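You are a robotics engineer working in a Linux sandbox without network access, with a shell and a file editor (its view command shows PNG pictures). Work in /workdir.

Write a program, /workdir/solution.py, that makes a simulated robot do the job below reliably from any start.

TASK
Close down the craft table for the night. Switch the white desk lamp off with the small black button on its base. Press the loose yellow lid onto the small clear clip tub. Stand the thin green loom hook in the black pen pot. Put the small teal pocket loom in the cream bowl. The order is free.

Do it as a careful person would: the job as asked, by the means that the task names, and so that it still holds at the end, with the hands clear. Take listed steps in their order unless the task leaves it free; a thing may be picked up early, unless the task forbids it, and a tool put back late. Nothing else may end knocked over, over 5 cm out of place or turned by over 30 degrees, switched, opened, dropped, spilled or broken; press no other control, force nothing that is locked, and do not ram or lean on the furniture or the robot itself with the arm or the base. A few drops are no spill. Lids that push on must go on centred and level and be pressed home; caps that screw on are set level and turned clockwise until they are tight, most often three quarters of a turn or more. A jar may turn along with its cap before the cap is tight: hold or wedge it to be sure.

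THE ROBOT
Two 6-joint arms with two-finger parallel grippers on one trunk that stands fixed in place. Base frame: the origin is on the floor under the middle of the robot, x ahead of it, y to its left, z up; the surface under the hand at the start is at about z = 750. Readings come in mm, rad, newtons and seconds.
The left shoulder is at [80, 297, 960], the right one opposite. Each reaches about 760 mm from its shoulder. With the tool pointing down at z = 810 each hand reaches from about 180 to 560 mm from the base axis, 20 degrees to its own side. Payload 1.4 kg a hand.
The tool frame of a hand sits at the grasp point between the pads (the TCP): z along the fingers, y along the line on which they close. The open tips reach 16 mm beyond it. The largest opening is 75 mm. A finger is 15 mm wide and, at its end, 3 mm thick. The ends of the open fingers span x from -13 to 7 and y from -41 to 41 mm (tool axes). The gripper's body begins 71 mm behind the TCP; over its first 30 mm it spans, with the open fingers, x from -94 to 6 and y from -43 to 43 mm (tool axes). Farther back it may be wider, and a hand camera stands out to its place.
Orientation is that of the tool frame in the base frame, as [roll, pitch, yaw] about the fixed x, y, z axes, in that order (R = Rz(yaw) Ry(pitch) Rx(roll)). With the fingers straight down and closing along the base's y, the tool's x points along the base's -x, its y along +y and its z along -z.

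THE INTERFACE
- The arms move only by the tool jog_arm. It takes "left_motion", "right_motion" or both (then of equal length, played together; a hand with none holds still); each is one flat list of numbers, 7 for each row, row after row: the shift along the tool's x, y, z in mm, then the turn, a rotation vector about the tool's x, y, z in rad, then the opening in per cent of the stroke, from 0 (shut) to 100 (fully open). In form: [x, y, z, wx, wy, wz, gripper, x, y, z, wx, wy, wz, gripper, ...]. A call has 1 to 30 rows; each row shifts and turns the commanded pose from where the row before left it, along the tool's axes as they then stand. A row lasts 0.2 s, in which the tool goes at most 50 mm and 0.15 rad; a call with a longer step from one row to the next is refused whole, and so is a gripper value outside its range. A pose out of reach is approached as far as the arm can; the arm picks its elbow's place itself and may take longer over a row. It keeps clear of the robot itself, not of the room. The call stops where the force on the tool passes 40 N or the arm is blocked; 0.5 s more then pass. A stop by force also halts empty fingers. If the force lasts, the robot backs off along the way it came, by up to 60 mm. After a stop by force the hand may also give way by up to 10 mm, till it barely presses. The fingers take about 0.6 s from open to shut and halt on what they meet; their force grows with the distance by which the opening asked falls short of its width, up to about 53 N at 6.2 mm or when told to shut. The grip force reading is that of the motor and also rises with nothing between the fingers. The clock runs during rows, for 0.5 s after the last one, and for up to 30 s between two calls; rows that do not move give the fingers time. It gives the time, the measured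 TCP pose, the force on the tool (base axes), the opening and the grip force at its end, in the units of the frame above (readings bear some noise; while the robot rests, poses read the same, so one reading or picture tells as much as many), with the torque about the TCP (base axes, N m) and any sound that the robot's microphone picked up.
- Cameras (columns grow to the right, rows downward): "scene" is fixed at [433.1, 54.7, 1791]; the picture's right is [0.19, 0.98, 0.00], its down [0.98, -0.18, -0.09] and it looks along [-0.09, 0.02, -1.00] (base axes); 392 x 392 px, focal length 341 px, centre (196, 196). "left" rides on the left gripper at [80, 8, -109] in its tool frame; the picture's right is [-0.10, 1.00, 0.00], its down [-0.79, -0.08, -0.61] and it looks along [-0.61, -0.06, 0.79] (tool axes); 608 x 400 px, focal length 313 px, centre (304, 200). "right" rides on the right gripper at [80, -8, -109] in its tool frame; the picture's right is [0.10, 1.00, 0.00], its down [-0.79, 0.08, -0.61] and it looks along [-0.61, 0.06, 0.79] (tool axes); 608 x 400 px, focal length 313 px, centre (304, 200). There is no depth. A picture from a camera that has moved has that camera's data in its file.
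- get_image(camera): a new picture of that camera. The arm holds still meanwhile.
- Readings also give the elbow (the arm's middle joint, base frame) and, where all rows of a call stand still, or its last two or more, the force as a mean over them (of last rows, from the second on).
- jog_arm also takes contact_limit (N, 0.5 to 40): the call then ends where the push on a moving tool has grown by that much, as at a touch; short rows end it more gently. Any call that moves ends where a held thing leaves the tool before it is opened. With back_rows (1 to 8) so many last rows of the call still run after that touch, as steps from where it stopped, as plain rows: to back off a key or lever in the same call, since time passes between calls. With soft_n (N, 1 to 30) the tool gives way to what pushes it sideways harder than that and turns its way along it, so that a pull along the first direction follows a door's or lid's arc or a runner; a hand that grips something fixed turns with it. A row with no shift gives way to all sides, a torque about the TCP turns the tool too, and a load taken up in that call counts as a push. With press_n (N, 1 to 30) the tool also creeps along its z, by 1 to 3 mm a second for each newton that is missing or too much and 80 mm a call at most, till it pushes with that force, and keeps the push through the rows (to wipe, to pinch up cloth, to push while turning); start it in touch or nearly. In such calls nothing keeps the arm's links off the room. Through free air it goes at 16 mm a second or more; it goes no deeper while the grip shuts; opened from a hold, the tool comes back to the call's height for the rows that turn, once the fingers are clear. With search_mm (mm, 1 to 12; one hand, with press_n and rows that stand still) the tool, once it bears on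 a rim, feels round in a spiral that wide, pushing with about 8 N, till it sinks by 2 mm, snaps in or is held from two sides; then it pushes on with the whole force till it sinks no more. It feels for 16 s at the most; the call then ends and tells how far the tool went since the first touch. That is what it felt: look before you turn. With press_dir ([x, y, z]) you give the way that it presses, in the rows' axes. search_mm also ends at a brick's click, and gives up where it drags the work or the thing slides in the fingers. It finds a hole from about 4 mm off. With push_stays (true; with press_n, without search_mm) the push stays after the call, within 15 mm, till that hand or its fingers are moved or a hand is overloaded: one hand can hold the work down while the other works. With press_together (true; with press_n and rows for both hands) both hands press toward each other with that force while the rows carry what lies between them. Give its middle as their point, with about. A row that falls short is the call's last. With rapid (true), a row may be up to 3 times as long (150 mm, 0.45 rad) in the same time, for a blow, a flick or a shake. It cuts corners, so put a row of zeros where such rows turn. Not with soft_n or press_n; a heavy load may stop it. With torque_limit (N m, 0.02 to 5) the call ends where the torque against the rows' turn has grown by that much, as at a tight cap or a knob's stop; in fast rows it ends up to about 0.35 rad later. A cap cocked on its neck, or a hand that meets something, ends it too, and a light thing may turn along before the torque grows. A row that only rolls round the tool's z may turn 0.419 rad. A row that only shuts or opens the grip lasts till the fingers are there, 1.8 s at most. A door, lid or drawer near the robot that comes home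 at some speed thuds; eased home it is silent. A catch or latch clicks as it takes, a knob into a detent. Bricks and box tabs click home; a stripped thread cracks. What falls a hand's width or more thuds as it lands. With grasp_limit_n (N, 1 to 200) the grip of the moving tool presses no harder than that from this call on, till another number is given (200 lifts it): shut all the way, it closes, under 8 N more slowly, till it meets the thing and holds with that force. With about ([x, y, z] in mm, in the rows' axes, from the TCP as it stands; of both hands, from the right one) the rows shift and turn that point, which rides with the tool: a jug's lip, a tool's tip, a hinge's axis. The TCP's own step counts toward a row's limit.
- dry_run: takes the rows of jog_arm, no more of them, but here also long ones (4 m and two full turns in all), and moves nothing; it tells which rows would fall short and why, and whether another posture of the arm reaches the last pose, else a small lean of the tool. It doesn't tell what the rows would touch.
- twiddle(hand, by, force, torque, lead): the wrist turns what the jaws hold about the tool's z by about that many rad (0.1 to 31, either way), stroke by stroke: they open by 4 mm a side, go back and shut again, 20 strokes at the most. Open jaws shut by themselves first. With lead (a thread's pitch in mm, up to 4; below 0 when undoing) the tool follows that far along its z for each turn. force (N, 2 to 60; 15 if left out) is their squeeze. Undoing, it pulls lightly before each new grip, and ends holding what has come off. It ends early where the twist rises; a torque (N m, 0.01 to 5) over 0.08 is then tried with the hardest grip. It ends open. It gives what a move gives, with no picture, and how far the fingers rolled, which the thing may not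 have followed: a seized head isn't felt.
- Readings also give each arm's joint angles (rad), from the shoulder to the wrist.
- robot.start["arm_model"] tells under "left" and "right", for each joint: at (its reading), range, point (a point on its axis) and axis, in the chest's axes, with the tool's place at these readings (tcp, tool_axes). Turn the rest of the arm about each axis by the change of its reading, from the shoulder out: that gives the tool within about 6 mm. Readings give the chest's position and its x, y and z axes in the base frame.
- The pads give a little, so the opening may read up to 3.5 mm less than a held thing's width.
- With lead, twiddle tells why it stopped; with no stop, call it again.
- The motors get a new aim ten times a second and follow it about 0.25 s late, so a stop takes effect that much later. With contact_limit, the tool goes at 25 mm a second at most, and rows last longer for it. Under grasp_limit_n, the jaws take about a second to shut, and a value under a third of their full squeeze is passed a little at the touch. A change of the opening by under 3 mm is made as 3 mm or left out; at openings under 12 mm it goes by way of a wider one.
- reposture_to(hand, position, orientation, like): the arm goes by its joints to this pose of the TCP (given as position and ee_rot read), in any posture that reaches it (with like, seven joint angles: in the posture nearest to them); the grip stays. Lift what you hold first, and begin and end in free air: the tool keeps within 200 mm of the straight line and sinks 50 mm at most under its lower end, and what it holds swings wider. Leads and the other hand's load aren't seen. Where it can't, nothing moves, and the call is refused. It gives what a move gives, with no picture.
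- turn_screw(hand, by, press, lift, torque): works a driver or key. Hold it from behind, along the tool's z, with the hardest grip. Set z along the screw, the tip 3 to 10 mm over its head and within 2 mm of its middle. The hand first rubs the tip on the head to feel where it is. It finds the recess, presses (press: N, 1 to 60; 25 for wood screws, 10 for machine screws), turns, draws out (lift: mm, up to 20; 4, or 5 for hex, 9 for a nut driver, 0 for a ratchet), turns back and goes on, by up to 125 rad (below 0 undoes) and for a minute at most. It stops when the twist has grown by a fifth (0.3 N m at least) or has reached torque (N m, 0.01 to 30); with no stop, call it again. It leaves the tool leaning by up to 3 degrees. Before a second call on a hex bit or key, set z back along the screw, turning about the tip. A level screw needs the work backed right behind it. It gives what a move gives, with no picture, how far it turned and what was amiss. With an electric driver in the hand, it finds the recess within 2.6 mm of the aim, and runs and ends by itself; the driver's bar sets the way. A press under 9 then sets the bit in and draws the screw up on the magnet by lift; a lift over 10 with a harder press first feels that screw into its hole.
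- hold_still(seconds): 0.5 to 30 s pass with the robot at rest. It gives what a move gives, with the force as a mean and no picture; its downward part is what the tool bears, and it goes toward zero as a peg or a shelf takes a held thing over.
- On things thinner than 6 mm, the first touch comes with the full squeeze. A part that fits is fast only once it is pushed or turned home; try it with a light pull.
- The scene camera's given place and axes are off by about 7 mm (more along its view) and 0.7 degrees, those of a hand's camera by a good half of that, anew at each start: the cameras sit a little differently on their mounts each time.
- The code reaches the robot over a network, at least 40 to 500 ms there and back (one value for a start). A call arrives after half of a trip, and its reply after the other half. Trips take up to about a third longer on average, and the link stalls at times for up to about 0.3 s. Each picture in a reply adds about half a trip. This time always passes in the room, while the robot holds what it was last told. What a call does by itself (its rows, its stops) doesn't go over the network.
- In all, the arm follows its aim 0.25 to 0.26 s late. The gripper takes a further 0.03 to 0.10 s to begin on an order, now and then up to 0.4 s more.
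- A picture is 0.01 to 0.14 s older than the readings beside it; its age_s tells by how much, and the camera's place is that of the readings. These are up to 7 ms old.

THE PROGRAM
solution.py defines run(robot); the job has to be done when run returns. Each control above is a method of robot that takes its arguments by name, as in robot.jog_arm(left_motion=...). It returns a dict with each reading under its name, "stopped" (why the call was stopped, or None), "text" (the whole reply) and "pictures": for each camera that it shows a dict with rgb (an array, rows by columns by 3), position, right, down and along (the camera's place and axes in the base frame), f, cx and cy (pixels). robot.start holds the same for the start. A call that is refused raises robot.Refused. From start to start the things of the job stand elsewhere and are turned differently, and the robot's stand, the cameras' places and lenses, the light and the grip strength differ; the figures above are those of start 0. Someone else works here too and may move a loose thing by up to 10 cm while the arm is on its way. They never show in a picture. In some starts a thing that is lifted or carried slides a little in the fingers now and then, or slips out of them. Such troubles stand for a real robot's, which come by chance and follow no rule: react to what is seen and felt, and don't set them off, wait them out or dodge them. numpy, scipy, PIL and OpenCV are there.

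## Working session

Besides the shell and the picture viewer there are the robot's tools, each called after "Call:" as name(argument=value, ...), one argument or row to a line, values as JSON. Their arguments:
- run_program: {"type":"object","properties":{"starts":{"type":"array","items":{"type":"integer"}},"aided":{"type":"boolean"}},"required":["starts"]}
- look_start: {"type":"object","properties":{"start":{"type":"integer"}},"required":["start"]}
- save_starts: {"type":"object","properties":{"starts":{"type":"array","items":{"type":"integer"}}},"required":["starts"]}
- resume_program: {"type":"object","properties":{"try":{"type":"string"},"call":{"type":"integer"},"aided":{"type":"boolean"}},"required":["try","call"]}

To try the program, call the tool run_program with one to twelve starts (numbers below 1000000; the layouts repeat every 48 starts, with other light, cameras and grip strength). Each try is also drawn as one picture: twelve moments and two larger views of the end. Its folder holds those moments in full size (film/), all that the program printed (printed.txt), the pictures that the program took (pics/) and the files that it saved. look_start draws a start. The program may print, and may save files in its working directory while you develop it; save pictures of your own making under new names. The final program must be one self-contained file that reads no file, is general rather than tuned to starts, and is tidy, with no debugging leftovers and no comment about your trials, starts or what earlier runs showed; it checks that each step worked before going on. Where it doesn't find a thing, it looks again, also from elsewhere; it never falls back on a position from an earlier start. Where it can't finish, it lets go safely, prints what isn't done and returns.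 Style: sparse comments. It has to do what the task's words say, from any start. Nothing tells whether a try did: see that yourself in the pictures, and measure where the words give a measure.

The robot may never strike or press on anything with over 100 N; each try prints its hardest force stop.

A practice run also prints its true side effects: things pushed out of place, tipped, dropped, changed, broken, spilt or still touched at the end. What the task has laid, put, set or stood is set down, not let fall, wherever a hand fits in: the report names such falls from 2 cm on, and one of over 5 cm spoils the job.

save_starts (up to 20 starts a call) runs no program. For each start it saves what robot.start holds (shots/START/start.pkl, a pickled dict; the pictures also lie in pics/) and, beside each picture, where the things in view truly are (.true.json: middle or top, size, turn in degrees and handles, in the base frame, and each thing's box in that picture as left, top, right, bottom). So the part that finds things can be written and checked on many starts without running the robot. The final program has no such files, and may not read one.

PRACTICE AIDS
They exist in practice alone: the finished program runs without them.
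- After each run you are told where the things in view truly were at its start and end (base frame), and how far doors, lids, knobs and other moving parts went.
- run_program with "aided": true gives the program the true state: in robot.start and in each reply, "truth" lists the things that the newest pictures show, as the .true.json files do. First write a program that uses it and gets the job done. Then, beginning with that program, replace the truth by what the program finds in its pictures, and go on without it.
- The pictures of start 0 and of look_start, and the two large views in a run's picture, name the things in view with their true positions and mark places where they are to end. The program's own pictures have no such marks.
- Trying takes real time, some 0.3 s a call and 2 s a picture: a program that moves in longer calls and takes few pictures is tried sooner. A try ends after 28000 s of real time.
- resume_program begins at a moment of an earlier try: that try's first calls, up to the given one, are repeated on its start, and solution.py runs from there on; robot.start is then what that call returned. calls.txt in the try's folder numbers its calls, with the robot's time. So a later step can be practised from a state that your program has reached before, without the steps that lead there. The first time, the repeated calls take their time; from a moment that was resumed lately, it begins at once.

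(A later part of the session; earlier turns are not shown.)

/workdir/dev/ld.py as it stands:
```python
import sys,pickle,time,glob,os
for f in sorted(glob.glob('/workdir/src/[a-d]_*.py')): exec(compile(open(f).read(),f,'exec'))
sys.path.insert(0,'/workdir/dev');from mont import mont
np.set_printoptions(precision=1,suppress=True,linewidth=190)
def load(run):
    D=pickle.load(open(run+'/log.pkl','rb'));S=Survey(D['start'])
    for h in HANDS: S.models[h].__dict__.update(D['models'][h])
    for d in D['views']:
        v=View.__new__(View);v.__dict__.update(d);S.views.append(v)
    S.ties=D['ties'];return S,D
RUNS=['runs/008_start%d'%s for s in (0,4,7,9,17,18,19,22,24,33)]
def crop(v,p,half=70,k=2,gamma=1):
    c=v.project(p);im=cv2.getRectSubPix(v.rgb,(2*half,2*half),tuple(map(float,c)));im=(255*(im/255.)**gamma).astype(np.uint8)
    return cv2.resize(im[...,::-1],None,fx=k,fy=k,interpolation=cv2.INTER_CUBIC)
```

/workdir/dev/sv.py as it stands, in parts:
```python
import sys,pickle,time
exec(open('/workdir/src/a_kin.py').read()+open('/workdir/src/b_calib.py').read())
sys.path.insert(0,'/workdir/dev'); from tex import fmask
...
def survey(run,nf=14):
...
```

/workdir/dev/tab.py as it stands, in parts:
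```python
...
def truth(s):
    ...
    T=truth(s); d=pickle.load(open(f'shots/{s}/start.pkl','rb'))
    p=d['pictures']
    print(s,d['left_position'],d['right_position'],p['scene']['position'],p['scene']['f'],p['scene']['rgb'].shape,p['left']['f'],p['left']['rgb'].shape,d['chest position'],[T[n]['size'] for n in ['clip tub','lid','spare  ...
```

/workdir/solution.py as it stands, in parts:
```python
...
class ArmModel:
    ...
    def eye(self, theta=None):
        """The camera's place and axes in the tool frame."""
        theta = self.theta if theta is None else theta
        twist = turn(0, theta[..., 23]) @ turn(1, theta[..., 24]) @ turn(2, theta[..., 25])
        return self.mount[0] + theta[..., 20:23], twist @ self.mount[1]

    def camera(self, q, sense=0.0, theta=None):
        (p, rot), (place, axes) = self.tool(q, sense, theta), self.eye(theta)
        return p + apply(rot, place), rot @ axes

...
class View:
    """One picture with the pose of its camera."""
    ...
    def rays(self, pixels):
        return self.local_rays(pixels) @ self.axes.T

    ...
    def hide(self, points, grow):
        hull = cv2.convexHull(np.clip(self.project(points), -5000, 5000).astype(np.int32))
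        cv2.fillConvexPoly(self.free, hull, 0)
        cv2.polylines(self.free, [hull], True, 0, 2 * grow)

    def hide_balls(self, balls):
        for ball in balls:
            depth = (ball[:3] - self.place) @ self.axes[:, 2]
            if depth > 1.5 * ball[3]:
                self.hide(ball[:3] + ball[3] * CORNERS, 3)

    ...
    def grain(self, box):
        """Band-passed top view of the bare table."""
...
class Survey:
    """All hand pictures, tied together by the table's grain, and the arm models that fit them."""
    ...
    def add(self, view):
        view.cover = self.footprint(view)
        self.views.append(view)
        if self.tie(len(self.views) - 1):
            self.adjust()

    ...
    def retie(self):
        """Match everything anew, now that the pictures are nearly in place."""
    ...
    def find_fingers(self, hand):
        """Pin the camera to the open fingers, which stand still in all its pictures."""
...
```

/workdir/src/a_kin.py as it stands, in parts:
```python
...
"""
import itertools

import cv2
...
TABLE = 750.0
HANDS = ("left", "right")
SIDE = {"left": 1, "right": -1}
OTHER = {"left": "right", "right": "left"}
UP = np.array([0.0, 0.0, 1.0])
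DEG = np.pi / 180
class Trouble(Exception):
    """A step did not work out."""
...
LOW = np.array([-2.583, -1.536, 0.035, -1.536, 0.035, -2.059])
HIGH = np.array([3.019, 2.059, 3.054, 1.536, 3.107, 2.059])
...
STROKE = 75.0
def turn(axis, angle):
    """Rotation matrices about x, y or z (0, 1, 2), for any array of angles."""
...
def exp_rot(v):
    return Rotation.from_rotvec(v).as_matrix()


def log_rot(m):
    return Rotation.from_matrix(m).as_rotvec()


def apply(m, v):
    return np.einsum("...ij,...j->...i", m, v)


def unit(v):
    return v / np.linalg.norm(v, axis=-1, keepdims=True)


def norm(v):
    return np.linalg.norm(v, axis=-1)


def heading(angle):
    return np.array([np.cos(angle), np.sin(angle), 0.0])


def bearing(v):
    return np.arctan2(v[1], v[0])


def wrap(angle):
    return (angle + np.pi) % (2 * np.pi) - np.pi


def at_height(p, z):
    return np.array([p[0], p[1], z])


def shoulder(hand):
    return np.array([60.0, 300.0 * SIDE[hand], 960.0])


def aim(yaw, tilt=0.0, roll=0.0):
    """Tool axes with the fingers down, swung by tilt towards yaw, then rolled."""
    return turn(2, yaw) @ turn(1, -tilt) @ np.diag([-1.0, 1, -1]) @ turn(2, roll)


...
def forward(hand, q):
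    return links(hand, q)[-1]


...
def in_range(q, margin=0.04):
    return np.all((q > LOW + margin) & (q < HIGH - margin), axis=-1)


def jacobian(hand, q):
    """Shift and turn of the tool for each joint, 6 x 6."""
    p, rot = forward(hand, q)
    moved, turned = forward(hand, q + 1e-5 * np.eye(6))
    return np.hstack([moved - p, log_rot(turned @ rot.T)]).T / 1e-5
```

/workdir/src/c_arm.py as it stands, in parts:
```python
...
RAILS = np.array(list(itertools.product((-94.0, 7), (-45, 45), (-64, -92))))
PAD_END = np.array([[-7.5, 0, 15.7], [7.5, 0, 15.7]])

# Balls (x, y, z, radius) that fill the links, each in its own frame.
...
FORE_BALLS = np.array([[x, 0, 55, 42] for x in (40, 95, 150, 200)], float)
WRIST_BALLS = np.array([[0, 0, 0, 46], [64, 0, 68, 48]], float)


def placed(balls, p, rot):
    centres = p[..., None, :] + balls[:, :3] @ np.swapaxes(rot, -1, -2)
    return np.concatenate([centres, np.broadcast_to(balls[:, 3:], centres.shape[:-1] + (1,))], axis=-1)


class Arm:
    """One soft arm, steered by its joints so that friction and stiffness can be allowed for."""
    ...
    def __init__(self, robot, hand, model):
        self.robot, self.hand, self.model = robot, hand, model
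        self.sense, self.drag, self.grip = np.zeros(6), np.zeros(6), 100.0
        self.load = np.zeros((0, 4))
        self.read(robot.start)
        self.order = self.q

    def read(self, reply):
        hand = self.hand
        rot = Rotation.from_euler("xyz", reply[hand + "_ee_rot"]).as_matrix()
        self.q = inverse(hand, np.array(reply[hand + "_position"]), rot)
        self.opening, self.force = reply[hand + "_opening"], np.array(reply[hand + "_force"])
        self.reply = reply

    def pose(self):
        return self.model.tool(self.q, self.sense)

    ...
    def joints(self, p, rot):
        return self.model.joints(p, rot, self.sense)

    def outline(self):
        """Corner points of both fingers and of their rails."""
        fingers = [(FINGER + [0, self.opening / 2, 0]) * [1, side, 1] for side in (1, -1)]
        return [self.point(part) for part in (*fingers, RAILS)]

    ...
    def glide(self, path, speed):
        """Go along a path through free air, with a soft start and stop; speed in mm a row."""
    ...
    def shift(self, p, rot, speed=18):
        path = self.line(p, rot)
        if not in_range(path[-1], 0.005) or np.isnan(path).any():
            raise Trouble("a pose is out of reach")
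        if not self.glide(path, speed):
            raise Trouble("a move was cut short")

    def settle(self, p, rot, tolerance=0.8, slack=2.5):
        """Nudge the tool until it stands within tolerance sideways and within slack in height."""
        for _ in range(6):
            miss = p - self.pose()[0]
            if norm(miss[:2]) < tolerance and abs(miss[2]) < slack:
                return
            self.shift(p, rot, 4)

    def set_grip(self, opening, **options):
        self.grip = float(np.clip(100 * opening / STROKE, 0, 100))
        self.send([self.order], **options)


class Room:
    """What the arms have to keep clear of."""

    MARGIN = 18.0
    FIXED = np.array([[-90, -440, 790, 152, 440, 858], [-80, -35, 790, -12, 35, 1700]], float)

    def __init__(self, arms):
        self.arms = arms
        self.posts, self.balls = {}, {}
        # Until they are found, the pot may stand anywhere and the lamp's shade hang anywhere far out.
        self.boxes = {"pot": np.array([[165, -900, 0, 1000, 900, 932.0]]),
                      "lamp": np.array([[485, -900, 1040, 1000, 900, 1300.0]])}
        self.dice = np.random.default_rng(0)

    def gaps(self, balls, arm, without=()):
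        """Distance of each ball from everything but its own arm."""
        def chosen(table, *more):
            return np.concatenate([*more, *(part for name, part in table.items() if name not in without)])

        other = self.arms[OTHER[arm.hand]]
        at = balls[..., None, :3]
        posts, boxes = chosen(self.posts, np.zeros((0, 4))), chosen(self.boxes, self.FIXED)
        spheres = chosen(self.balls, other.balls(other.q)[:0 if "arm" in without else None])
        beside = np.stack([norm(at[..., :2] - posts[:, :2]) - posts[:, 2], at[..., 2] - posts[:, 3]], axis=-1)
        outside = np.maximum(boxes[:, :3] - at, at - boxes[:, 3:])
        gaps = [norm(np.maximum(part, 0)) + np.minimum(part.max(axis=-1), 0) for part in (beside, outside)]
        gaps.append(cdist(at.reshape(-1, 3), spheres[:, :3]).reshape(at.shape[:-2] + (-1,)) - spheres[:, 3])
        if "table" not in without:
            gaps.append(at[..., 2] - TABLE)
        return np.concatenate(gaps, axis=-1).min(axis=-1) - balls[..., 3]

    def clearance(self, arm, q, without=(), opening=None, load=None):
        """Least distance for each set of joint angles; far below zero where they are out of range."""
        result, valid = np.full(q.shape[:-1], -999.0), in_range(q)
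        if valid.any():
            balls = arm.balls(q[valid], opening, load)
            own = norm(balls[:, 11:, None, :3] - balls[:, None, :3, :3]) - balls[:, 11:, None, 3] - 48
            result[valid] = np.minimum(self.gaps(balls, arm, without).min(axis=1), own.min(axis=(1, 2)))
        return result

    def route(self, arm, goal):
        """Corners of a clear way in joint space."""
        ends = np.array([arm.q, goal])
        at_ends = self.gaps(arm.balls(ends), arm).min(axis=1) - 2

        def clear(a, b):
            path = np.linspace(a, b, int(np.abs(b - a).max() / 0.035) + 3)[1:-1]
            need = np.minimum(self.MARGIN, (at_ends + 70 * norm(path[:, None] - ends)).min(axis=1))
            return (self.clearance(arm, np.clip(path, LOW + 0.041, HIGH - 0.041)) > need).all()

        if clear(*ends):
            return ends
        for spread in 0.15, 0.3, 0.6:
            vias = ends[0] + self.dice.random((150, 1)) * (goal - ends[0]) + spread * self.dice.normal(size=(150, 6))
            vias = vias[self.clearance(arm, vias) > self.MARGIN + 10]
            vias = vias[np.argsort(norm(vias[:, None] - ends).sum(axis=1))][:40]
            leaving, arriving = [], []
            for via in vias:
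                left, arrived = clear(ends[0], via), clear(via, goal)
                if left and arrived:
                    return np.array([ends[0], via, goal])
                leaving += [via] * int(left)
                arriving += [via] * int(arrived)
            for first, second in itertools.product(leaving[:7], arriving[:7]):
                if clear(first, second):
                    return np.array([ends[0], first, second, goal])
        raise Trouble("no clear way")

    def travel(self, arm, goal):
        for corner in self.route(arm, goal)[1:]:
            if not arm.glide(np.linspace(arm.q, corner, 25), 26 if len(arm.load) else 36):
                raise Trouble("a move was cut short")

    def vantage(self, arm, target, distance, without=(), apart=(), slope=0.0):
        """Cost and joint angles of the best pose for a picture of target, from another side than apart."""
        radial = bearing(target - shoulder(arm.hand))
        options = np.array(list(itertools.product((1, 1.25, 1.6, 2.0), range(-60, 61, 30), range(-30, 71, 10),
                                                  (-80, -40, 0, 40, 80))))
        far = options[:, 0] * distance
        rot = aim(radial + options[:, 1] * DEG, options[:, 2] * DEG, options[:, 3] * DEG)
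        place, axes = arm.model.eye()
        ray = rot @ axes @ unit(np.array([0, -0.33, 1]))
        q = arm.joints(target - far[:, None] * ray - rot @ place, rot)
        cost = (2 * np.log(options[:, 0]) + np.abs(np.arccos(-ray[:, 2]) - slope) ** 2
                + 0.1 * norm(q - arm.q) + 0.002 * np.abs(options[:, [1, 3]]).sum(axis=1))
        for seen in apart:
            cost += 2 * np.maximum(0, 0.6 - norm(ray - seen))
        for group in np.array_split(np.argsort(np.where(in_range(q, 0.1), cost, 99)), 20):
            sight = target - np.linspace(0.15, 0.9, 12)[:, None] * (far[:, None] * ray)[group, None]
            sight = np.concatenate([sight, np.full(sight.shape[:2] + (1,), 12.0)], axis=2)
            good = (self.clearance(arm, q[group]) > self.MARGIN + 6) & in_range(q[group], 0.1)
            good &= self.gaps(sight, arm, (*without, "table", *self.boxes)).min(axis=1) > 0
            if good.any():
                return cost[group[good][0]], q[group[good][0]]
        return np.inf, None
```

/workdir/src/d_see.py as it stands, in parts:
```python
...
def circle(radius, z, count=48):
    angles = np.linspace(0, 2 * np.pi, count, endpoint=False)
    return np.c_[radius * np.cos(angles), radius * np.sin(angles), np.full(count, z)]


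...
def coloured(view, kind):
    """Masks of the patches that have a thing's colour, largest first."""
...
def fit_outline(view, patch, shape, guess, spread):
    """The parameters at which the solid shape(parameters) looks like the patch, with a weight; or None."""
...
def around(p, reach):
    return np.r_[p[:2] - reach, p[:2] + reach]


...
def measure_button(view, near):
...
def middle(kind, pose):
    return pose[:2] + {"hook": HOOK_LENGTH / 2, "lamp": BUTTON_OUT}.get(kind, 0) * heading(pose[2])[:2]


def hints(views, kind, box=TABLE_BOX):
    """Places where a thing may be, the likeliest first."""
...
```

```bash
cd /workdir; export OPENBLAS_NUM_THREADS=1; python - <<'EOF'
import re
s=open('src/c_arm.py').read()
s=s.replace("""        self.sense, self.drag, self.grip = np.zeros(6), np.zeros(6), 100.0
        self.load = np.zeros((0, 4))
""","""        self.sense, self.drag, self.slack, self.grip = np.zeros(6), np.zeros(6), np.zeros(6), 100.0
        self.load = EMPTY
""")
s=s.replace("""PAD_END = np.array([[-7.5, 0, 15.7], [7.5, 0, 15.7]])
""","""SHUT_TIP = np.array(list(itertools.product((-7.5, 7.5), (-3, 3), [15.7])))
""")
s=s.replace("""WRIST_BALLS = np.array([[0, 0, 0, 46], [64, 0, 68, 48]], float)
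""","""WRIST_BALLS = np.array([[0, 0, 0, 46], [64, 0, 68, 48]], float)
EMPTY = np.zeros((0, 4))
""")
s=s.replace("return self.model.tool(self.q, self.sense)","return self.model.tool(self.q + self.slack, self.sense)")
s=s.replace("return self.model.joints(p, rot, self.sense)","return self.model.joints(p, rot, self.sense) - self.slack")
s=s.replace("""    def set_grip(self, opening, **options):
        self.grip = float(np.clip(100 * opening / STROKE, 0, 100))
        self.send([self.order], **options)
""","""    def lower(self, p, rot):
        \"\"\"Feel down to a pose in short steps; tell the height that is left where the tool stalls.\"\"\"
        stalls, height = 0, self.pose()[0][2] - p[2]
        while height > 0.6 and stalls < 2:
            step = min(height + 0.3, 2.0)
            self.shift(p + (height - step) * UP, rot, 4)
            before, height = height, self.pose()[0][2] - p[2]
            stalls = stalls + 1 if before - height < 0.3 else 0
        return height

    def press(self, point, forces, enough):
        \"\"\"Push a point of the tool straight down, ever harder, until enough(); then let up.\"\"\"
        p, rot = forward(self.hand, self.q)
        slope = jacobian(self.hand, self.q)
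        give = -(slope[2] + np.cross(slope[3:].T, rot @ point)[:, 2]) / self.STIFFNESS
        rest, start = self.order, self.point(point)
        for force in forces:
            if not self.send([rest + force * give]):
                return False
            if enough() or norm(self.point(point) - start) > 8:
                break
        done = enough()
        self.send([rest])
        return done

    def set_grip(self, opening, **options):
        self.grip = float(np.clip(100 * opening / STROKE, 0, 100))
        self.send([self.order], **options)
""")
a=s.index("class Room:")
s=s[:a]+'''class Room:
    """What the arms have to keep clear of."""

    MARGIN = 18.0
    FIXED = np.array([[-90, -440, 790, 152, 440, 858], [-80, -35, 790, -12, 35, 1700]], float)

    def __init__(self, arms):
        self.arms = arms
        # Where a thing's post is left out, its finer parts count instead.
        self.posts, self.parts, self.balls = {}, {}, {}
        # Until they are found, the pot may stand anywhere and the lamp's shade hang anywhere far out.
        self.boxes = {"any pot": np.array([[165, -900, 0, 1000, 900, 932.0]]),
                      "any lamp": np.array([[485, -900, 1040, 1000, 900, 1300.0]]),
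                      "clutter": np.array([[165, -900, 0, 1000, 900, 770.0]])}
        self.dice = np.random.default_rng(0)

    def gaps(self, balls, arm, without=()):
        """Distance of each ball from everything but its own arm."""
        def chosen(table, *more):
            return np.concatenate([*more, *(part for name, part in table.items() if name not in without)])

        other = self.arms[OTHER[arm.hand]]
        at = balls[..., None, :3]
        posts, boxes = chosen(self.posts, EMPTY), chosen(self.boxes, self.FIXED)
        spheres = chosen(self.balls, EMPTY if "arm" in without else other.balls(other.q),
                         *(self.parts.get(name, EMPTY) for name in without))
        beside = np.stack([norm(at[..., :2] - posts[:, :2]) - posts[:, 2], at[..., 2] - posts[:, 3]], axis=-1)
        outside = np.maximum(boxes[:, :3] - at, at - boxes[:, 3:])
        gaps = [norm(np.maximum(part, 0)) + np.minimum(part.max(axis=-1), 0) for part in (beside, outside)]
        gaps.append(cdist(at.reshape(-1, 3), spheres[:, :3]).reshape(*at.shape[:-2], len(spheres)) - spheres[:, 3])
        # The fingertips may touch the table.
        gaps.append(at[..., 2] - TABLE + 15 * (balls[..., 3:] < 8))
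        return np.concatenate(gaps, axis=-1).min(axis=-1) - balls[..., 3]

    def clearance(self, arm, q, without=(), opening=None, load=None):
        """Least distance for each set of joint angles; far below zero where they are out of range."""
        result, valid = np.full(q.shape[:-1], -999.0), in_range(q)
        if valid.any():
            balls = arm.balls(q[valid], opening, load)
            own = norm(balls[:, 11:, None, :3] - balls[:, None, :3, :3]) - balls[:, 11:, None, 3] - 48
            result[valid] = np.minimum(self.gaps(balls, arm, without).min(axis=1), own.min(axis=(1, 2)))
        return result

    def route(self, arm, goal):
        """Corners of a clear way in joint space."""
        ends = np.array([arm.q, goal])
        at_ends = self.gaps(arm.balls(ends), arm).min(axis=1) - 2

        def clear(a, b):
            path = np.linspace(a, b, int(np.abs(b - a).max() / 0.035) + 3)[1:-1]
            need = np.minimum(self.MARGIN, (at_ends + 50 * norm(path[:, None] - ends)).min(axis=1))
            return (self.clearance(arm, np.clip(path, LOW + 0.041, HIGH - 0.041)) > need).all()

        def length(vias):
            paths = [np.array([ends[0], *via, goal]) for via in vias]
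            return [norm(np.diff(path, axis=0)).sum() + norm(np.diff(forward(arm.hand, path)[0], axis=0)).sum() / 200
                    for path in paths]

        if clear(*ends):
            return ends
        for spread in 0.06, 0.15, 0.3, 0.6:
            vias = ends[0] + self.dice.random((200, 1)) * (goal - ends[0]) + spread * self.dice.normal(size=(200, 6))
            vias = vias[self.clearance(arm, vias) > self.MARGIN + 6]
            leaving, arriving = [], []
            for via in vias[np.argsort(length(vias[:, None]))][:50]:
                left, arrived = clear(ends[0], via), clear(via, goal)
                if left and arrived:
                    return np.array([ends[0], via, goal])
                leaving += [via] * int(left)
                arriving += [via] * int(arrived)
            for first, second in itertools.product(leaving[:7], arriving[:7]):
                if clear(first, second):
                    return np.array([ends[0], first, second, goal])
        raise Trouble("there is no clear way")

    def travel(self, arm, goal):
        for corner in self.route(arm, goal)[1:]:
            if not arm.glide(np.linspace(arm.q, corner, 25), 26 if len(arm.load) else 36):
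                raise Trouble("a move was cut short")

    def vantage(self, arm, target, distance, without, dislike):
        """Cost and joint angles of the best pose for a picture of target; dislike rates the lines of sight."""
        radial = bearing(target - shoulder(arm.hand))
        options = np.array(list(itertools.product((1, 1.25, 1.6, 2.0), range(-60, 61, 30), range(-30, 71, 10),
                                                  (-80, -40, 0, 40, 80))))
        far = options[:, 0] * distance
        rot = aim(radial + options[:, 1] * DEG, options[:, 2] * DEG, options[:, 3] * DEG)
        place, axes = arm.model.eye()
        ray = rot @ axes @ unit(np.array([0, -0.42 if len(arm.load) else -0.3, 1]))
        q = arm.joints(target - far[:, None] * ray - rot @ place, rot)
        cost = (2 * np.log(options[:, 0]) + dislike(ray) + 0.1 * norm(q - arm.q)
                + 0.002 * np.abs(options[:, [1, 3]]).sum(axis=1))
        for group in np.array_split(np.argsort(np.where(in_range(q, 0.1), cost, 99)), 20):
            sight = target - np.linspace(0.15, 0.9, 12)[:, None] * (far[:, None] * ray)[group, None]
            sight = np.concatenate([sight, np.full(sight.shape[:2] + (1,), 12.0)], axis=2)
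            good = (self.clearance(arm, q[group]) > self.MARGIN + 6) & in_range(q[group], 0.1)
            good &= self.gaps(sight, arm, (*without, *self.boxes)).min(axis=1) > -6
            if good.any():
                return cost[group[good][0]], q[group[good][0]]
        return np.inf, None
'''
open('src/c_arm.py','w').write(s)
EOF
cat > src/e_plan.py <<'EOF'

# ---------------------------------------------------------------- planning

# A thing's pose and a hold are both (position, axes); the hold is the tool's pose in the thing's frame.
LID_SEAT, BOWL_FLOOR = 771.5, 760.0
YAWS = np.arange(0, 360, 15) * DEG
BODIES = {"lid": np.c_[circle(27, 5, 12), np.full(12, 6.0)],
          "loom": np.array([[x, y, 7, 7.0] for x in (-24, -8, 8, 24) for y in (-10, 10)]),
          "hook": np.array([[x, 0, HOOK_RADIUS, 4.0] for x in range(2, 127, 12)])}


class Hold:
    """One way to pinch a thing that lies on the table."""

    def __init__(self, kind, along, yaw, tilt, width, opening, cost=0.0):
        self.kind, self.width, self.opening = kind, width, opening
        self.cost = cost + 0.15 * (tilt / 45) ** 2
        self.rot = aim(yaw * DEG, tilt * DEG)
        self.p = np.array([along, 0, 0]) - self.rot @ [tilt / 11, 0, 11.5]
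        self.p[2] = 0.3 - (SHUT_TIP @ self.rot[2]).min()

    def tool(self, p, rot):
        return p + rot @ self.p, rot @ self.rot

    def load(self):
        """The thing's balls in the tool frame."""
        return placed(BODIES[self.kind], -self.p @ self.rot, self.rot.T)


def holds(kind):
    tilts = (-16, 0, 10, 20, 28, 36, 42, 47)
    if kind == "lid":
        return [Hold(kind, 0, 0, tilt, 66, 75) for tilt in tilts]
    if kind == "loom":
        ways = (0, 0, 34, 56, 0), (-18, 0, 34, 56, 0.4), (0, 90, 62, 75, 0.6)
        return [Hold(kind, along, yaw, tilt, *rest) for along, yaw, *rest in ways for tilt in tilts]
    at_butt = [Hold(kind, 8, yaw, tilt, 6, 26) for yaw, tilt in ((180, -33), (180, -26), (0, 45))]
    return at_butt + [Hold(kind, 30, yaw, tilt, 6, 26) for yaw in (0, 180) for tilt in (0, 20, 36)]


def lying(kind, pose):
    """Poses that stand for a thing lying on the table, each with a cost."""
    spins = {"lid": YAWS, "hook": np.zeros(1), "loom": np.array([0, 180, 14, -14, 194, 166]) * DEG}[kind]
    cost = 3 * np.abs(np.sin(spins)) * (kind == "loom")
    return np.tile(at_height(pose, TABLE), (len(spins), 1)), turn(2, pose[2] + spins), cost


def goals(kind, where):
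    """Poses in which a thing may be let go at its place, each with a cost."""
    if kind == "lid":
        return np.tile(at_height(where["tub"], LID_SEAT), (len(YAWS), 1)), turn(2, YAWS), np.zeros(len(YAWS))
    if kind == "loom":
        yaw, short, fall = np.array(list(itertools.product(YAWS, (0, 6, 12), (0, 8, 16, 24, 34)))).T
        rot = turn(2, yaw)
        p = at_height(where["bowl"], BOWL_FLOOR) - short[:, None] * rot[..., 0] + (fall + short / 2)[:, None] * UP
        return p, rot, short / 12 + (fall / 12) ** 2
    yaw, fall = np.array(list(itertools.product(np.arange(0, 360, 10) * DEG, (3, 9, 15, 24, 34)))).T
    rot = turn(2, yaw) @ turn(1, np.pi / 2)
    centre, marker = where["pot"][:2], where["pot"][2:4]
    butt = at_height(centre + 7 * unit(centre - marker), POT_FLOOR + HOOK_LENGTH)
    return butt + fall[:, None] * UP - HOOK_RADIUS * rot[..., 2], rot, (fall / 16) ** 2


def pot_parts(pose):
    """Balls along the pencils, the marker and the ring in which the pens lean."""
    centre, marker, *erasers = pose.reshape(4, 2)
    pencils = [[*centre + (eraser - centre) * (z - 560) / 361, z, 5] for eraser in erasers for z in range(865, 925, 7)]
    pens = np.r_[circle(35, 890, 28), circle(33, 876, 20)] + at_height(centre, 0)
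    return np.r_[pencils, [[*marker, z, 11] for z in (868, 881)], np.c_[pens, np.full(len(pens), 6.0)]]


def lamp_balls(pose):
    balls = np.array([[-120, 188, 1085, 100], [-99, 156, 1190, 70], [-40, 60, 1110, 55], [27, -36, 1020, 60],
                      [15, -20, 930, 45], [8, -10, 860, 35], [0, 0, 795, 27]], float)
    return placed(balls, at_height(middle("lamp", pose), 0), turn(2, pose[2]))


class Planner:
    """Chooses arms and holds that are in reach and clear of the other things."""

    HOME = {"lid": "tub", "loom": "bowl", "hook": "pot"}

    def __init__(self, room, where):
        self.room, self.where = room, where

    def rate(self, arm, p, rot, cost, way_in, without, opening, every=False):
        """Costs of tool poses that are reached over the given offsets; infinite where they won't do."""
        q = arm.joints(p + way_in, rot)
        near_limit = np.maximum(0, 0.3 - np.minimum(q - LOW, HIGH - q)).sum(axis=-1).max(axis=0)
        stretched = np.maximum(0, 0.9 - q[..., 2]).max(axis=0)
        cost = cost + 3 * near_limit + 2 * stretched + 0.05 * norm(q[0, :, 4:] - [np.pi / 2, 0]) ** 2
        usable = np.flatnonzero(in_range(q, 0.06).all(axis=0) & (stretched < 0.5))
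        usable, result = usable[np.argsort(cost[usable])], np.full(len(p), np.inf)
        for first in range(0, len(usable), 24):
            group = usable[first:first + 24]
            if not every and cost[group[0]] > result.min():
                break
            gap = self.room.clearance(arm, q[:, group], ("arm", "clutter", *without), opening, EMPTY).min(axis=0)
            result[group] = np.where(gap > 2, cost[group] + 5 / np.maximum(gap, 2) - 5 / 12 * (gap > 0), np.inf).clip(cost[group])
        return result

    def on_table(self, arm, hold, poses, every=False):
        p, rot = hold.tool(*poses[:2])
        way_in = np.array([0 * p, 25 * UP + 0 * p, 12 * UP - 55 * rot[..., 2]])
        return self.rate(arm, p, rot, poses[2] + hold.cost, way_in, [hold.kind], hold.opening, every)

    def at_home(self, arm, hold):
        """Cost and tool pose of the best way to bring a held thing to its place."""
        *poses, cost = goals(hold.kind, self.where)
        p, rot = hold.tool(*poses)
        way_in = np.array([0, 30, 145 if hold.kind == "hook" else 45])[:, None, None] * UP
        cost = self.rate(arm, p, rot, cost, way_in, [hold.kind, self.HOME[hold.kind]], min(hold.width + 10, STROKE))
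        return cost.min(), p[cost.argmin()], rot[cost.argmin()]

    def fetch(self, kind, spots):
        """Arm, hold and thing's axes for picking it up, and a pose on the table if it has to be moved there first."""
        poses = lying(kind, self.where[kind])
        ways = [(arm, hold) for arm in self.room.arms.values() for hold in holds(kind)]
        picks = np.array([self.on_table(arm, hold, poses) for arm, hold in ways])
        first, last = picks.min(axis=1), np.array([self.at_home(arm, hold)[0] for arm, hold in ways])
        best, cost, stop = (first + last).argmin(), (first + last).min(), None
        if cost > 3 and spots is not None and len(spots):
            p = np.repeat(spots, 12, axis=0)
            stops = p, turn(2, np.tile(YAWS[::2], len(spots))), norm(p[:, :2] - self.where[kind][:2]) / 800
            if kind == "hook":
                stops = p - HOOK_LENGTH / 2 * stops[1][..., 0], *stops[1:]
            useful = (first <= np.sort(first)[7]) & (first < np.inf) | (last <= np.sort(last)[7]) & (last < np.inf)
            between = np.array([self.on_table(arm, hold, stops, True) if use else np.full(len(p), np.inf)
                                for (arm, hold), use in zip(ways, useful)])
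            there, onward = first[:, None] + between, last[:, None] + between
            total = 0.5 * there.min(axis=0) + onward.min(axis=0) + 1
            if total.min() < cost:
                i = total.argmin()
                best, cost, stop = there[:, i].argmin(), total[i], (stops[0][i], stops[1][i])
        if cost == np.inf:
            raise Trouble(f"the {kind} cannot be brought to its place")
        return *ways[best], poses[1][picks[best].argmin()], stop

    def poke(self, spot, without):
        """Arm, tool pose and touching point of the shut fingers for a push down on a spot."""
        found = []
        for arm in self.room.arms.values():
            yaw, tilt, roll = np.array(list(itertools.product(range(-30, 31, 15), range(0, 76, 5),
                                                              (0, -45, 45, -90, 90, -110, 110)))).T * DEG
            rot = aim(bearing(spot - shoulder(arm.hand)) + yaw, tilt, roll)
            lowest = np.exp(-rot[:, 2] @ SHUT_TIP.T)
            point = lowest @ SHUT_TIP / lowest.sum(axis=1, keepdims=True)
            p = spot - apply(rot, point)
            way_in = np.array([0 * p, 12 * UP - 55 * rot[..., 2]])
            cost = 0.5 * tilt ** 2 + np.abs(yaw) + 0.2 * np.abs(roll) + 0.3 * np.abs(np.sin(2 * roll))
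            cost = self.rate(arm, p, rot, cost, way_in, without, 0)
            found.append((cost.min(), arm, p[cost.argmin()], rot[cost.argmin()], point[cost.argmin()]))
        cost, *best = min(found, key=lambda entry: entry[0])
        if cost == np.inf:
            raise Trouble("the spot to press is out of reach")
        return best
EOF
cat > src/f_job.py <<'EOF'

# ---------------------------------------------------------------- the job

# Poses for a sweep over the table: distance from the shoulder, swing, tilt, lean and roll in degrees.
SWEEP = [(200, -5, -6, 0, 0), (250, -8, 8, 12, 35), (330, -5, 32, 0, -20), (370, -35, 35, -12, 0),
         (330, -38, 12, 12, -35), (270, -42, -3, 0, 35), (290, -62, 3, -10, 0)]
# Height and distance for a close look; radius and top as an obstacle.
THINGS = {"pot": (860, 250, 50, 928), "lamp": (765, 300, 86, 772), "bowl": (780, 270, 53, 788),
          "tub": (775, 200, 33, 782), "lid": (755, 220, 34, 761), "loom": (755, 220, 36, 774),
          "hook": (753, 310, 5, 757)}
SQUEEZE = {"lid": 22, "loom": 28, "hook": 200}


class Lookout:
    """Takes the pictures and keeps track of where the things are."""

    def __init__(self, robot):
        self.robot, self.survey = robot, Survey(robot.start)
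        self.arms = {hand: Arm(robot, hand, self.survey.models[hand]) for hand in HANDS}
        self.room, self.where, self.hints = Room(self.arms), {}, {}
        self.overview = []

    def stance(self, arm, radius, swing, tilt=0, lean=0, roll=0):
        swing, lean, roll = SIDE[arm.hand] * DEG * np.array([swing, lean, roll])
        p = at_height(shoulder(arm.hand) + radius * heading(swing), 985)
        return arm.joints(p, aim(swing, tilt * DEG) @ turn(0, lean) @ turn(2, roll))

    def park(self, arm):
        goal = self.stance(arm, 200, 18)
        if norm(goal - arm.q) > 0.15:
            self.room.travel(arm, goal)

    def go(self, arm, q):
        other = self.arms[OTHER[arm.hand]]
        if not len(other.load):
            self.park(other)
        self.room.travel(arm, q)

    def picture(self, arm, reply=None):
        reply = reply or self.robot.get_image(camera=arm.hand)
        view, other = View(reply["pictures"][arm.hand], arm.hand, arm.q, arm.sense), self.arms[OTHER[arm.hand]]
        view.place, view.axes = arm.model.camera(arm.q + arm.slack, arm.sense)
        for part in arm.outline():
            view.hide(part, 4)
        if len(other.load):
            return view
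        view.hide_balls(other.balls(other.q))
        self.survey.add(view)
        arm.slack = view.slack
        return view

    def sweep(self, offset=0):
        views = []
        for arm in self.arms.values():
            if len(self.arms[OTHER[arm.hand]].load):
                continue
            for radius, swing, *rest in SWEEP:
                q = self.stance(arm, radius, swing + offset, *rest)
                if self.room.clearance(arm, q[None], ["arm"])[0] > 10:
                    self.go(arm, q)
                    views.append(self.picture(arm))
        return views

    def begin(self):
        views = [self.picture(arm, self.robot.start) for arm in self.arms.values()] + self.sweep()
        for hand in HANDS:
            self.survey.find_fingers(hand)
        self.survey.retie()
        self.overview = views
        for kind in THINGS:
            self.hints[kind] = hints(self.masked(views, kind), kind)
            for near in self.hints[kind][:1]:
                pose = measure(self.masked(views, kind), kind, near)
                self.note(kind, np.r_[near, 0] if pose is None and kind in ("tub", "bowl", "lid", "loom") else pose)

    def masked(self, views, kind):
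        """Copies of the pictures in which the pot's pens and a held thing don't count."""
        views = [copy.copy(view) for view in views]
        for view in views:
            view.free = view.free.copy()
            arm = self.arms[view.hand]
            if kind in HUES and "pot" in self.where:
                pot = np.r_[circle(42, TABLE, 12), circle(50, PENCIL_TOP + 3, 12)] + at_height(self.where["pot"], 0)
                if ((pot - view.place) @ view.axes[:, 2]).min() > 10:
                    view.hide(pot, 2)
            if len(arm.load):
                view.hide_balls(placed(arm.load, *arm.model.tool(view.q + view.slack, view.sense)))
        return views

    def note(self, kind, pose):
        if pose is None:
            return
        room, (_, _, radius, top) = self.room, THINGS[kind]
        self.where[kind] = pose
        spots = [middle(kind, pose)]
        if kind == "hook":
            spots = pose[:2] + np.arange(0, HOOK_LENGTH + 1, 16)[:, None] * heading(pose[2])[:2]
        room.posts[kind] = np.array([[*spot, radius, top] for spot in spots])
        room.boxes.pop("any " + kind, None)
        if kind == "pot":
            room.parts[kind] = pot_parts(pose)
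        elif kind == "bowl":
            room.parts[kind] = np.c_[np.r_[circle(50, 783, 40), circle(44, 772, 30)] + at_height(pose, 0), np.full(70, 4.0)]
        elif kind == "lamp":
            room.balls["shade"] = lamp_balls(pose)

    def look(self, kind, near, apart=(), further=1.0):
        """A picture of a place, by the arm that holds something or else by the one that sees it best."""
        def dislike(rays):
            slope = np.arccos(-rays[:, 2]) - 0.3 * bool(apart)
            return slope ** 2 + sum(3 * np.maximum(0, 0.55 - norm(rays - unit(target - view.place))) for view in apart)

        target = at_height(near, THINGS[kind][0])
        arms = [arm for arm in self.arms.values() if len(arm.load)] or self.arms.values()
        options = [(*self.room.vantage(arm, target, further * THINGS[kind][1], [kind, "arm"], dislike), arm) for arm in arms]
        _, q, arm = min(options, key=lambda option: option[0] + norm(target - shoulder(option[2].hand)) / 1000)
        if q is None:
            return []
        self.go(arm, q)
        return [self.picture(arm)]

    def inspect(self, kind, near):
        views = self.look(kind, near) if kind == "pot" else []
        for _ in range(2):
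            views += self.look(kind, near, views)
            pose = measure(self.masked(views, kind), kind, near) if views else None
            if pose is not None:
                self.note(kind, pose)
                self.hints[kind] = [middle(kind, pose)]
                return True
        return False

    def find(self, kind):
        """Fix a thing's place from close by. Where it is not there, search around it and then the whole table."""
        last = self.hints[kind][:1]
        for search in range(4):
            if search == 1 and last:
                if kind == "pot":
                    self.room.posts[kind] = np.array([[*last[0], 150, THINGS[kind][3]]])
                views = [view for angle in YAWS[::6] for view in self.look(kind, last[0] + 60 * heading(angle)[:2], (), 1.3)]
                self.hints[kind] = hints(self.masked(views, kind), kind, around(last[0], 200)) if views else []
            elif search:
                self.hints[kind] = hints(self.masked(self.sweep(24 - 10 * search), kind), kind)
            if any(self.inspect(kind, near) for near in self.hints[kind][:3]):
                return
        raise Trouble(f"the {kind} was not found")

    def free_spots(self, kind):
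        """Middles of bare parts of the table with room for a thing, the nearest first."""
        box = np.array([170, -420, 640, 480])
        bare = sum(view.grain(box)[1].astype(int) for view in self.overview) > 0
        bare = cv2.morphologyEx(bare.astype(np.uint8), cv2.MORPH_CLOSE, np.ones((15, 15), np.uint8))
        for name, posts in self.room.posts.items():
            for x, y, radius, _ in posts:
                cv2.circle(bare, (int(x - box[0]), int(y - box[1])), int(radius) + 10, 0, -1) if name != kind else None
        room = cv2.distanceTransform(np.pad(bare, 1), cv2.DIST_L2, 3)[1:-1:35, 1:-1:35]
        spots = np.argwhere(room > (72 if kind == "hook" else 52))[:, ::-1] * 35 + box[:2]
        spots = spots[np.argsort(norm(spots - [380, 0]) + norm(spots - self.where[kind][:2]) / 2)][:24]
        return np.c_[spots, np.full(len(spots), TABLE)]


class Job(Lookout):
    """The four steps, each of which checks its own result."""

    def __init__(self, robot):
        super().__init__(robot)
        self.planner = Planner(self.room, self.where)

    def reach(self, arm, p, rot):
        q = arm.joints(p, rot)
        if not in_range(q):
            raise Trouble("a pose is out of reach")
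        self.go(arm, q)

    def rise(self, arm, height):
        """Lift the tool, drawing it back along its axis where it cannot go straight up."""
        p, rot = arm.pose()
        ways = [p + height * UP + back * unit(at_height(shoulder(arm.hand) - p, 0)) for back in (0, 15, 40)]
        arm.shift(next((way for way in ways if in_range(arm.joints(way, rot), 0.02)), p), rot, 14)

    def check_grip(self, arm, hold):
        if not hold.width - 4.5 < arm.opening < hold.width + 4:
            if arm.opening < 2:
                arm.load = EMPTY
            raise Trouble(f"the {hold.kind} is not in the fingers as it should be")

    def pick(self, arm, hold, axes):
        kind, before = hold.kind, self.where[hold.kind]
        p, rot = hold.tool(at_height(before, TABLE), axes)
        arm.grip = 100 * hold.opening / STROKE
        self.reach(arm, p + 12 * UP - 55 * rot[:, 2], rot)
        pose = measure(self.masked([self.picture(arm)], kind), kind, before, before)
        if pose is None:
            raise Trouble(f"the {kind} is not where it was")
        twist = {"lid": 0, "loom": wrap(2 * (pose[2] - before[2])) / 2, "hook": wrap(pose[2] - before[2])}[kind]
        self.note(kind, pose)
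        self.hints[kind] = [middle(kind, pose)]
        if norm(pose[:2] - before[:2]) > 12 or abs(twist) > 8 * DEG:
            raise Trouble(f"the {kind} has been moved")
        p, rot = hold.tool(at_height(pose, TABLE), turn(2, twist) @ axes)
        arm.shift(p + 15 * UP, rot)
        arm.settle(p + 15 * UP, rot, 1.2)
        arm.shift(p + 3 * UP, rot, 6)
        if arm.lower(p, rot) > 3:
            raise Trouble(f"the fingers did not get down beside the {kind}")
        arm.set_grip(0, grasp_limit_n=SQUEEZE[kind])
        self.check_grip(arm, hold)
        arm.load = hold.load()
        del self.room.posts[kind]
        self.rise(arm, 42)
        self.check_grip(arm, hold)

    def let_go(self, arm, hold):
        arm.set_grip(min(hold.width + 12, STROKE))
        arm.load = EMPTY
        self.rise(arm, 55)

    def set_down(self, arm, hold, p, axes):
        """Lay a held thing on the table."""
        pose = np.r_[p[:2], bearing(axes[:, 0])]
        p, rot = hold.tool(p, axes)
        self.reach(arm, p + 42 * UP, rot)
        self.check_grip(arm, hold)
        self.hints[hold.kind] = [middle(hold.kind, pose)]
        arm.shift(p + 8 * UP, rot, 10)
        arm.lower(p, rot)
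        self.let_go(arm, hold)
        self.note(hold.kind, pose)

    def fetch(self, kind):
        """Pick a thing up so that it can be put in its place, moving it on the table first if need be."""
        for moves in range(3):
            self.find(kind)
            arm, hold, axes, stop = self.planner.fetch(kind, self.free_spots(kind) if moves < 2 else None)
            self.pick(arm, hold, axes)
            if stop is None:
                break
            self.set_down(arm, hold, *stop)
        return arm, hold

    def see_hold(self, arm, hold, view):
        """Correct the hold by how the lid or the loom shows between the fingers."""
        def pose(x):
            return p + rot @ x[:3], rot @ exp_rot(x[3:])

        tool_p, tool_rot = arm.pose()
        rot = tool_rot @ hold.rot.T
        p = tool_p - rot @ hold.p
        spread = np.r_[1 + 6 * np.abs(hold.rot[:, 0]) + 6 * np.abs(hold.rot[:, 2]), 0.01 + 0.12 * np.abs(hold.rot[:, 1])]
        for patch in coloured(view, hold.kind):
            fit = fit_outline(view, patch, lambda x: pose(x)[0] + SHAPES[hold.kind] @ pose(x)[1].T, np.zeros(6), spread)
            if fit:
                p, rot = pose(fit[0])
                hold.p, hold.rot = (tool_p - p) @ rot, rot.T @ tool_rot
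                arm.load = hold.load()
                return fit[0]
        return None

    def bring(self, arm, hold):
        """Carry the lid or the loom to where one picture shows both it and its place; give the tool's goal."""
        home = Planner.HOME[hold.kind]
        for _ in range(3):
            cost, p, rot = self.planner.at_home(arm, hold)
            spots = p - np.array([[50, 0, 36], [42, 0, 75], [28, 0, 110], [0, 0, 100]])[home == "bowl":] @ rot.T
            spots[:, 2] = np.maximum(spots[:, 2], p[2] + 36)
            clear = self.room.clearance(arm, arm.joints(spots, rot), ["arm"]) > 10
            if cost == np.inf or not clear.any():
                raise Trouble(f"the {home} is out of reach")
            self.reach(arm, spots[clear][0], rot)
            self.check_grip(arm, hold)
            view, before = self.picture(arm), self.where[home]
            self.see_hold(arm, hold, view)
            pose = measure(self.masked([view], home), home, before)
            if pose is None:
                self.find(home)
                continue
            self.note(home, pose)
            if norm(pose[:2] - before[:2]) < 10:
                return self.planner.at_home(arm, hold, rot)[1:]
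        raise Trouble(f"the {home} cannot be made out")

    def close_tub(self):
        self.find("tub")
        arm, hold = self.fetch("lid")
        p, rot = self.bring(arm, hold)
        arm.shift(p + 22 * UP, rot, 12)
        arm.shift(p + 12 * UP, rot, 5)
        arm.settle(p + 12 * UP, rot, 0.5)
        self.picture(arm)
        arm.lower(p - 2 * UP, rot)
        self.check_grip(arm, hold)
        arm.press(-hold.p @ hold.rot, (4, 8, 12, 16, 20, 25), lambda: "click" in arm.reply["text"])
        self.let_go(arm, hold)
        self.picture(arm)

    def stow_loom(self):
        self.find("bowl")
        arm, hold = self.fetch("loom")
        p, rot = self.bring(arm, hold)
        arm.shift(p + 42 * UP, rot)
        arm.shift(p + 8 * UP, rot, 8)
        arm.lower(p - 3 * UP, rot)
        self.check_grip(arm, hold)
        self.let_go(arm, hold)
        self.look("bowl", self.where["bowl"])

    def stand_hook(self):
        self.find("pot")
        arm, hold = self.fetch("hook")
        _, p, rot = self.planner.at_home(arm, hold)
        self.reach(arm, p + 180 * UP if in_range(arm.joints(p + 180 * UP, rot)) else p + 145 * UP, rot)
        self.check_grip(arm, hold)
        other = self.arms[OTHER[arm.hand]]
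        target = at_height(self.where["pot"], 950)
        _, q = self.room.vantage(other, target, 380, ["pot", "arm"], lambda rays: 3 * (1 - np.abs(rays @ rot[:, 1])))
        if q is not None:
            self.room.travel(other, q)
            self.picture(other)
            self.park(other)
        arm.shift(p + 145 * UP, rot)
        arm.settle(p + 145 * UP, rot, 1.5)
        arm.shift(p + 12 * UP, rot, 10)
        arm.lower(p, rot)
        self.check_grip(arm, hold)
        self.picture(arm)
        self.let_go(arm, hold)
        self.look("pot", self.where["pot"])

    def switch_off(self):
        self.find("lamp")
        arm, p, rot, point = self.planner.poke(at_height(self.where["lamp"], BUTTON_TOP), ["lamp"])
        arm.grip = 0.0
        hover = p + 12 * UP - 55 * rot[:, 2]
        self.reach(arm, hover, rot)
        self.robot.get_image(camera="scene")
        button = measure_button(self.picture(arm), self.where["lamp"])
        if button is None:
            raise Trouble("the lamp's button cannot be made out")
        p = at_height(button, BUTTON_TOP) - rot @ point
        arm.shift(p + 8 * UP, rot, 12)
        arm.settle(p + 8 * UP, rot, 1.0)
        self.picture(arm)
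        arm.lower(p - 1 * UP, rot)
        arm.press(point, (2, 4, 6, 9, 12), lambda: "click" in arm.reply["text"])
        arm.shift(p + 12 * UP, rot, 8)
        arm.shift(hover, rot)
        self.picture(arm)
        self.robot.get_image(camera="scene")

    def recover(self):
        """Free the hands after a step went wrong."""
        for arm in self.arms.values():
            arm.set_grip(arm.opening + 10)
            arm.load = EMPTY
            if arm.pose()[0][2] < 800:
                self.rise(arm, 55)


def run(robot):
    job = Job(robot)
    job.begin()
    for step in job.close_tub, job.stow_loom, job.stand_hook, job.switch_off:
        for _ in range(2):
            try:
                step()
                break
            except Trouble as trouble:
                print(f"{step.__name__}: {trouble}")
                job.recover()
    for arm in job.arms.values():
        job.park(arm)
EOF
python - <<'EOF'
s=open('/workdir/src/a_kin.py').read()
s=s.replace("import itertools\n","import copy\nimport itertools\n")
open('/workdir/src/a_kin.py','w').write(s)
s=open('/workdir/src/e_plan.py').read()
s=s.replace('''    def at_home(self, arm, hold):
        """Cost and tool pose of the best way to bring a held thing to its place."""
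        *poses, cost = goals(hold.kind, self.where)
        p, rot = hold.tool(*poses)
''','''    def at_home(self, arm, hold, like=None):
        """Cost and tool pose of the best way to bring a held thing to its place, if possible turned like this."""
        *poses, cost = goals(hold.kind, self.where)
        p, rot = hold.tool(*poses)
        if like is not None:
            cost = cost + 8 * norm(log_rot(rot @ like.T))
''')
s=s.replace("np.where(gap > 2, cost[group] + 5 / np.maximum(gap, 2) - 5 / 12 * (gap > 0), np.inf).clip(cost[group])","np.where(gap > 2, cost[group] + 5 / np.clip(gap, 2, 12) - 5 / 12, np.inf)")
open('/workdir/src/e_plan.py','w').write(s)
EOF
cat > dev/wrap.py <<'EOF'


# ---- development wrapper
import pickle, time, traceback, functools
np.set_printoptions(precision=1, suppress=True, linewidth=220)
LOGF = open("log.txt", "w"); DEPTH = [0]; JOB = []; EXTRA = []; NCALL = [0]
def log(*a): print(" " * DEPTH[0] + " ".join(str(x) for x in a), file=LOGF, flush=True)
def brief(x):
    if isinstance(x, Arm): return x.hand
    if isinstance(x, Hold): return "Hold(%s %s tilt %.0f)" % (x.kind, x.p, np.degrees(np.arccos(-x.rot[2, 2])))
    if isinstance(x, View): return "view"
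    if isinstance(x, np.ndarray):
        if x.shape == (3, 3): return "R(z=%s)" % np.array2string(x[:, 2], precision=2)
        return np.array2string(x, precision=2) if x.size <= 8 else "arr%s" % (x.shape,)
    if isinstance(x, (list, tuple)): return "[" + ", ".join(brief(y) for y in x[:5]) + "]"
    if isinstance(x, float): return "%.2f" % x
    return "fn" if callable(x) else str(x)
def traced(f):
    @functools.wraps(f)
    def g(*a, **k):
        log("%s(%s) #%d" % (f.__name__, ", ".join(brief(x) for x in a if not isinstance(x, (Lookout, Planner))), NCALL[0])); DEPTH[0] += 1; t = time.time()
        try: r = f(*a, **k)
        except Trouble as e: log("TROUBLE", e); raise
        finally: DEPTH[0] -= 1
        if r is not None: log(" =>", brief(r), "%.1fs" % (time.time() - t))
        return r
    return g
for cls in Lookout, Job:
    for n, f in list(vars(cls).items()):
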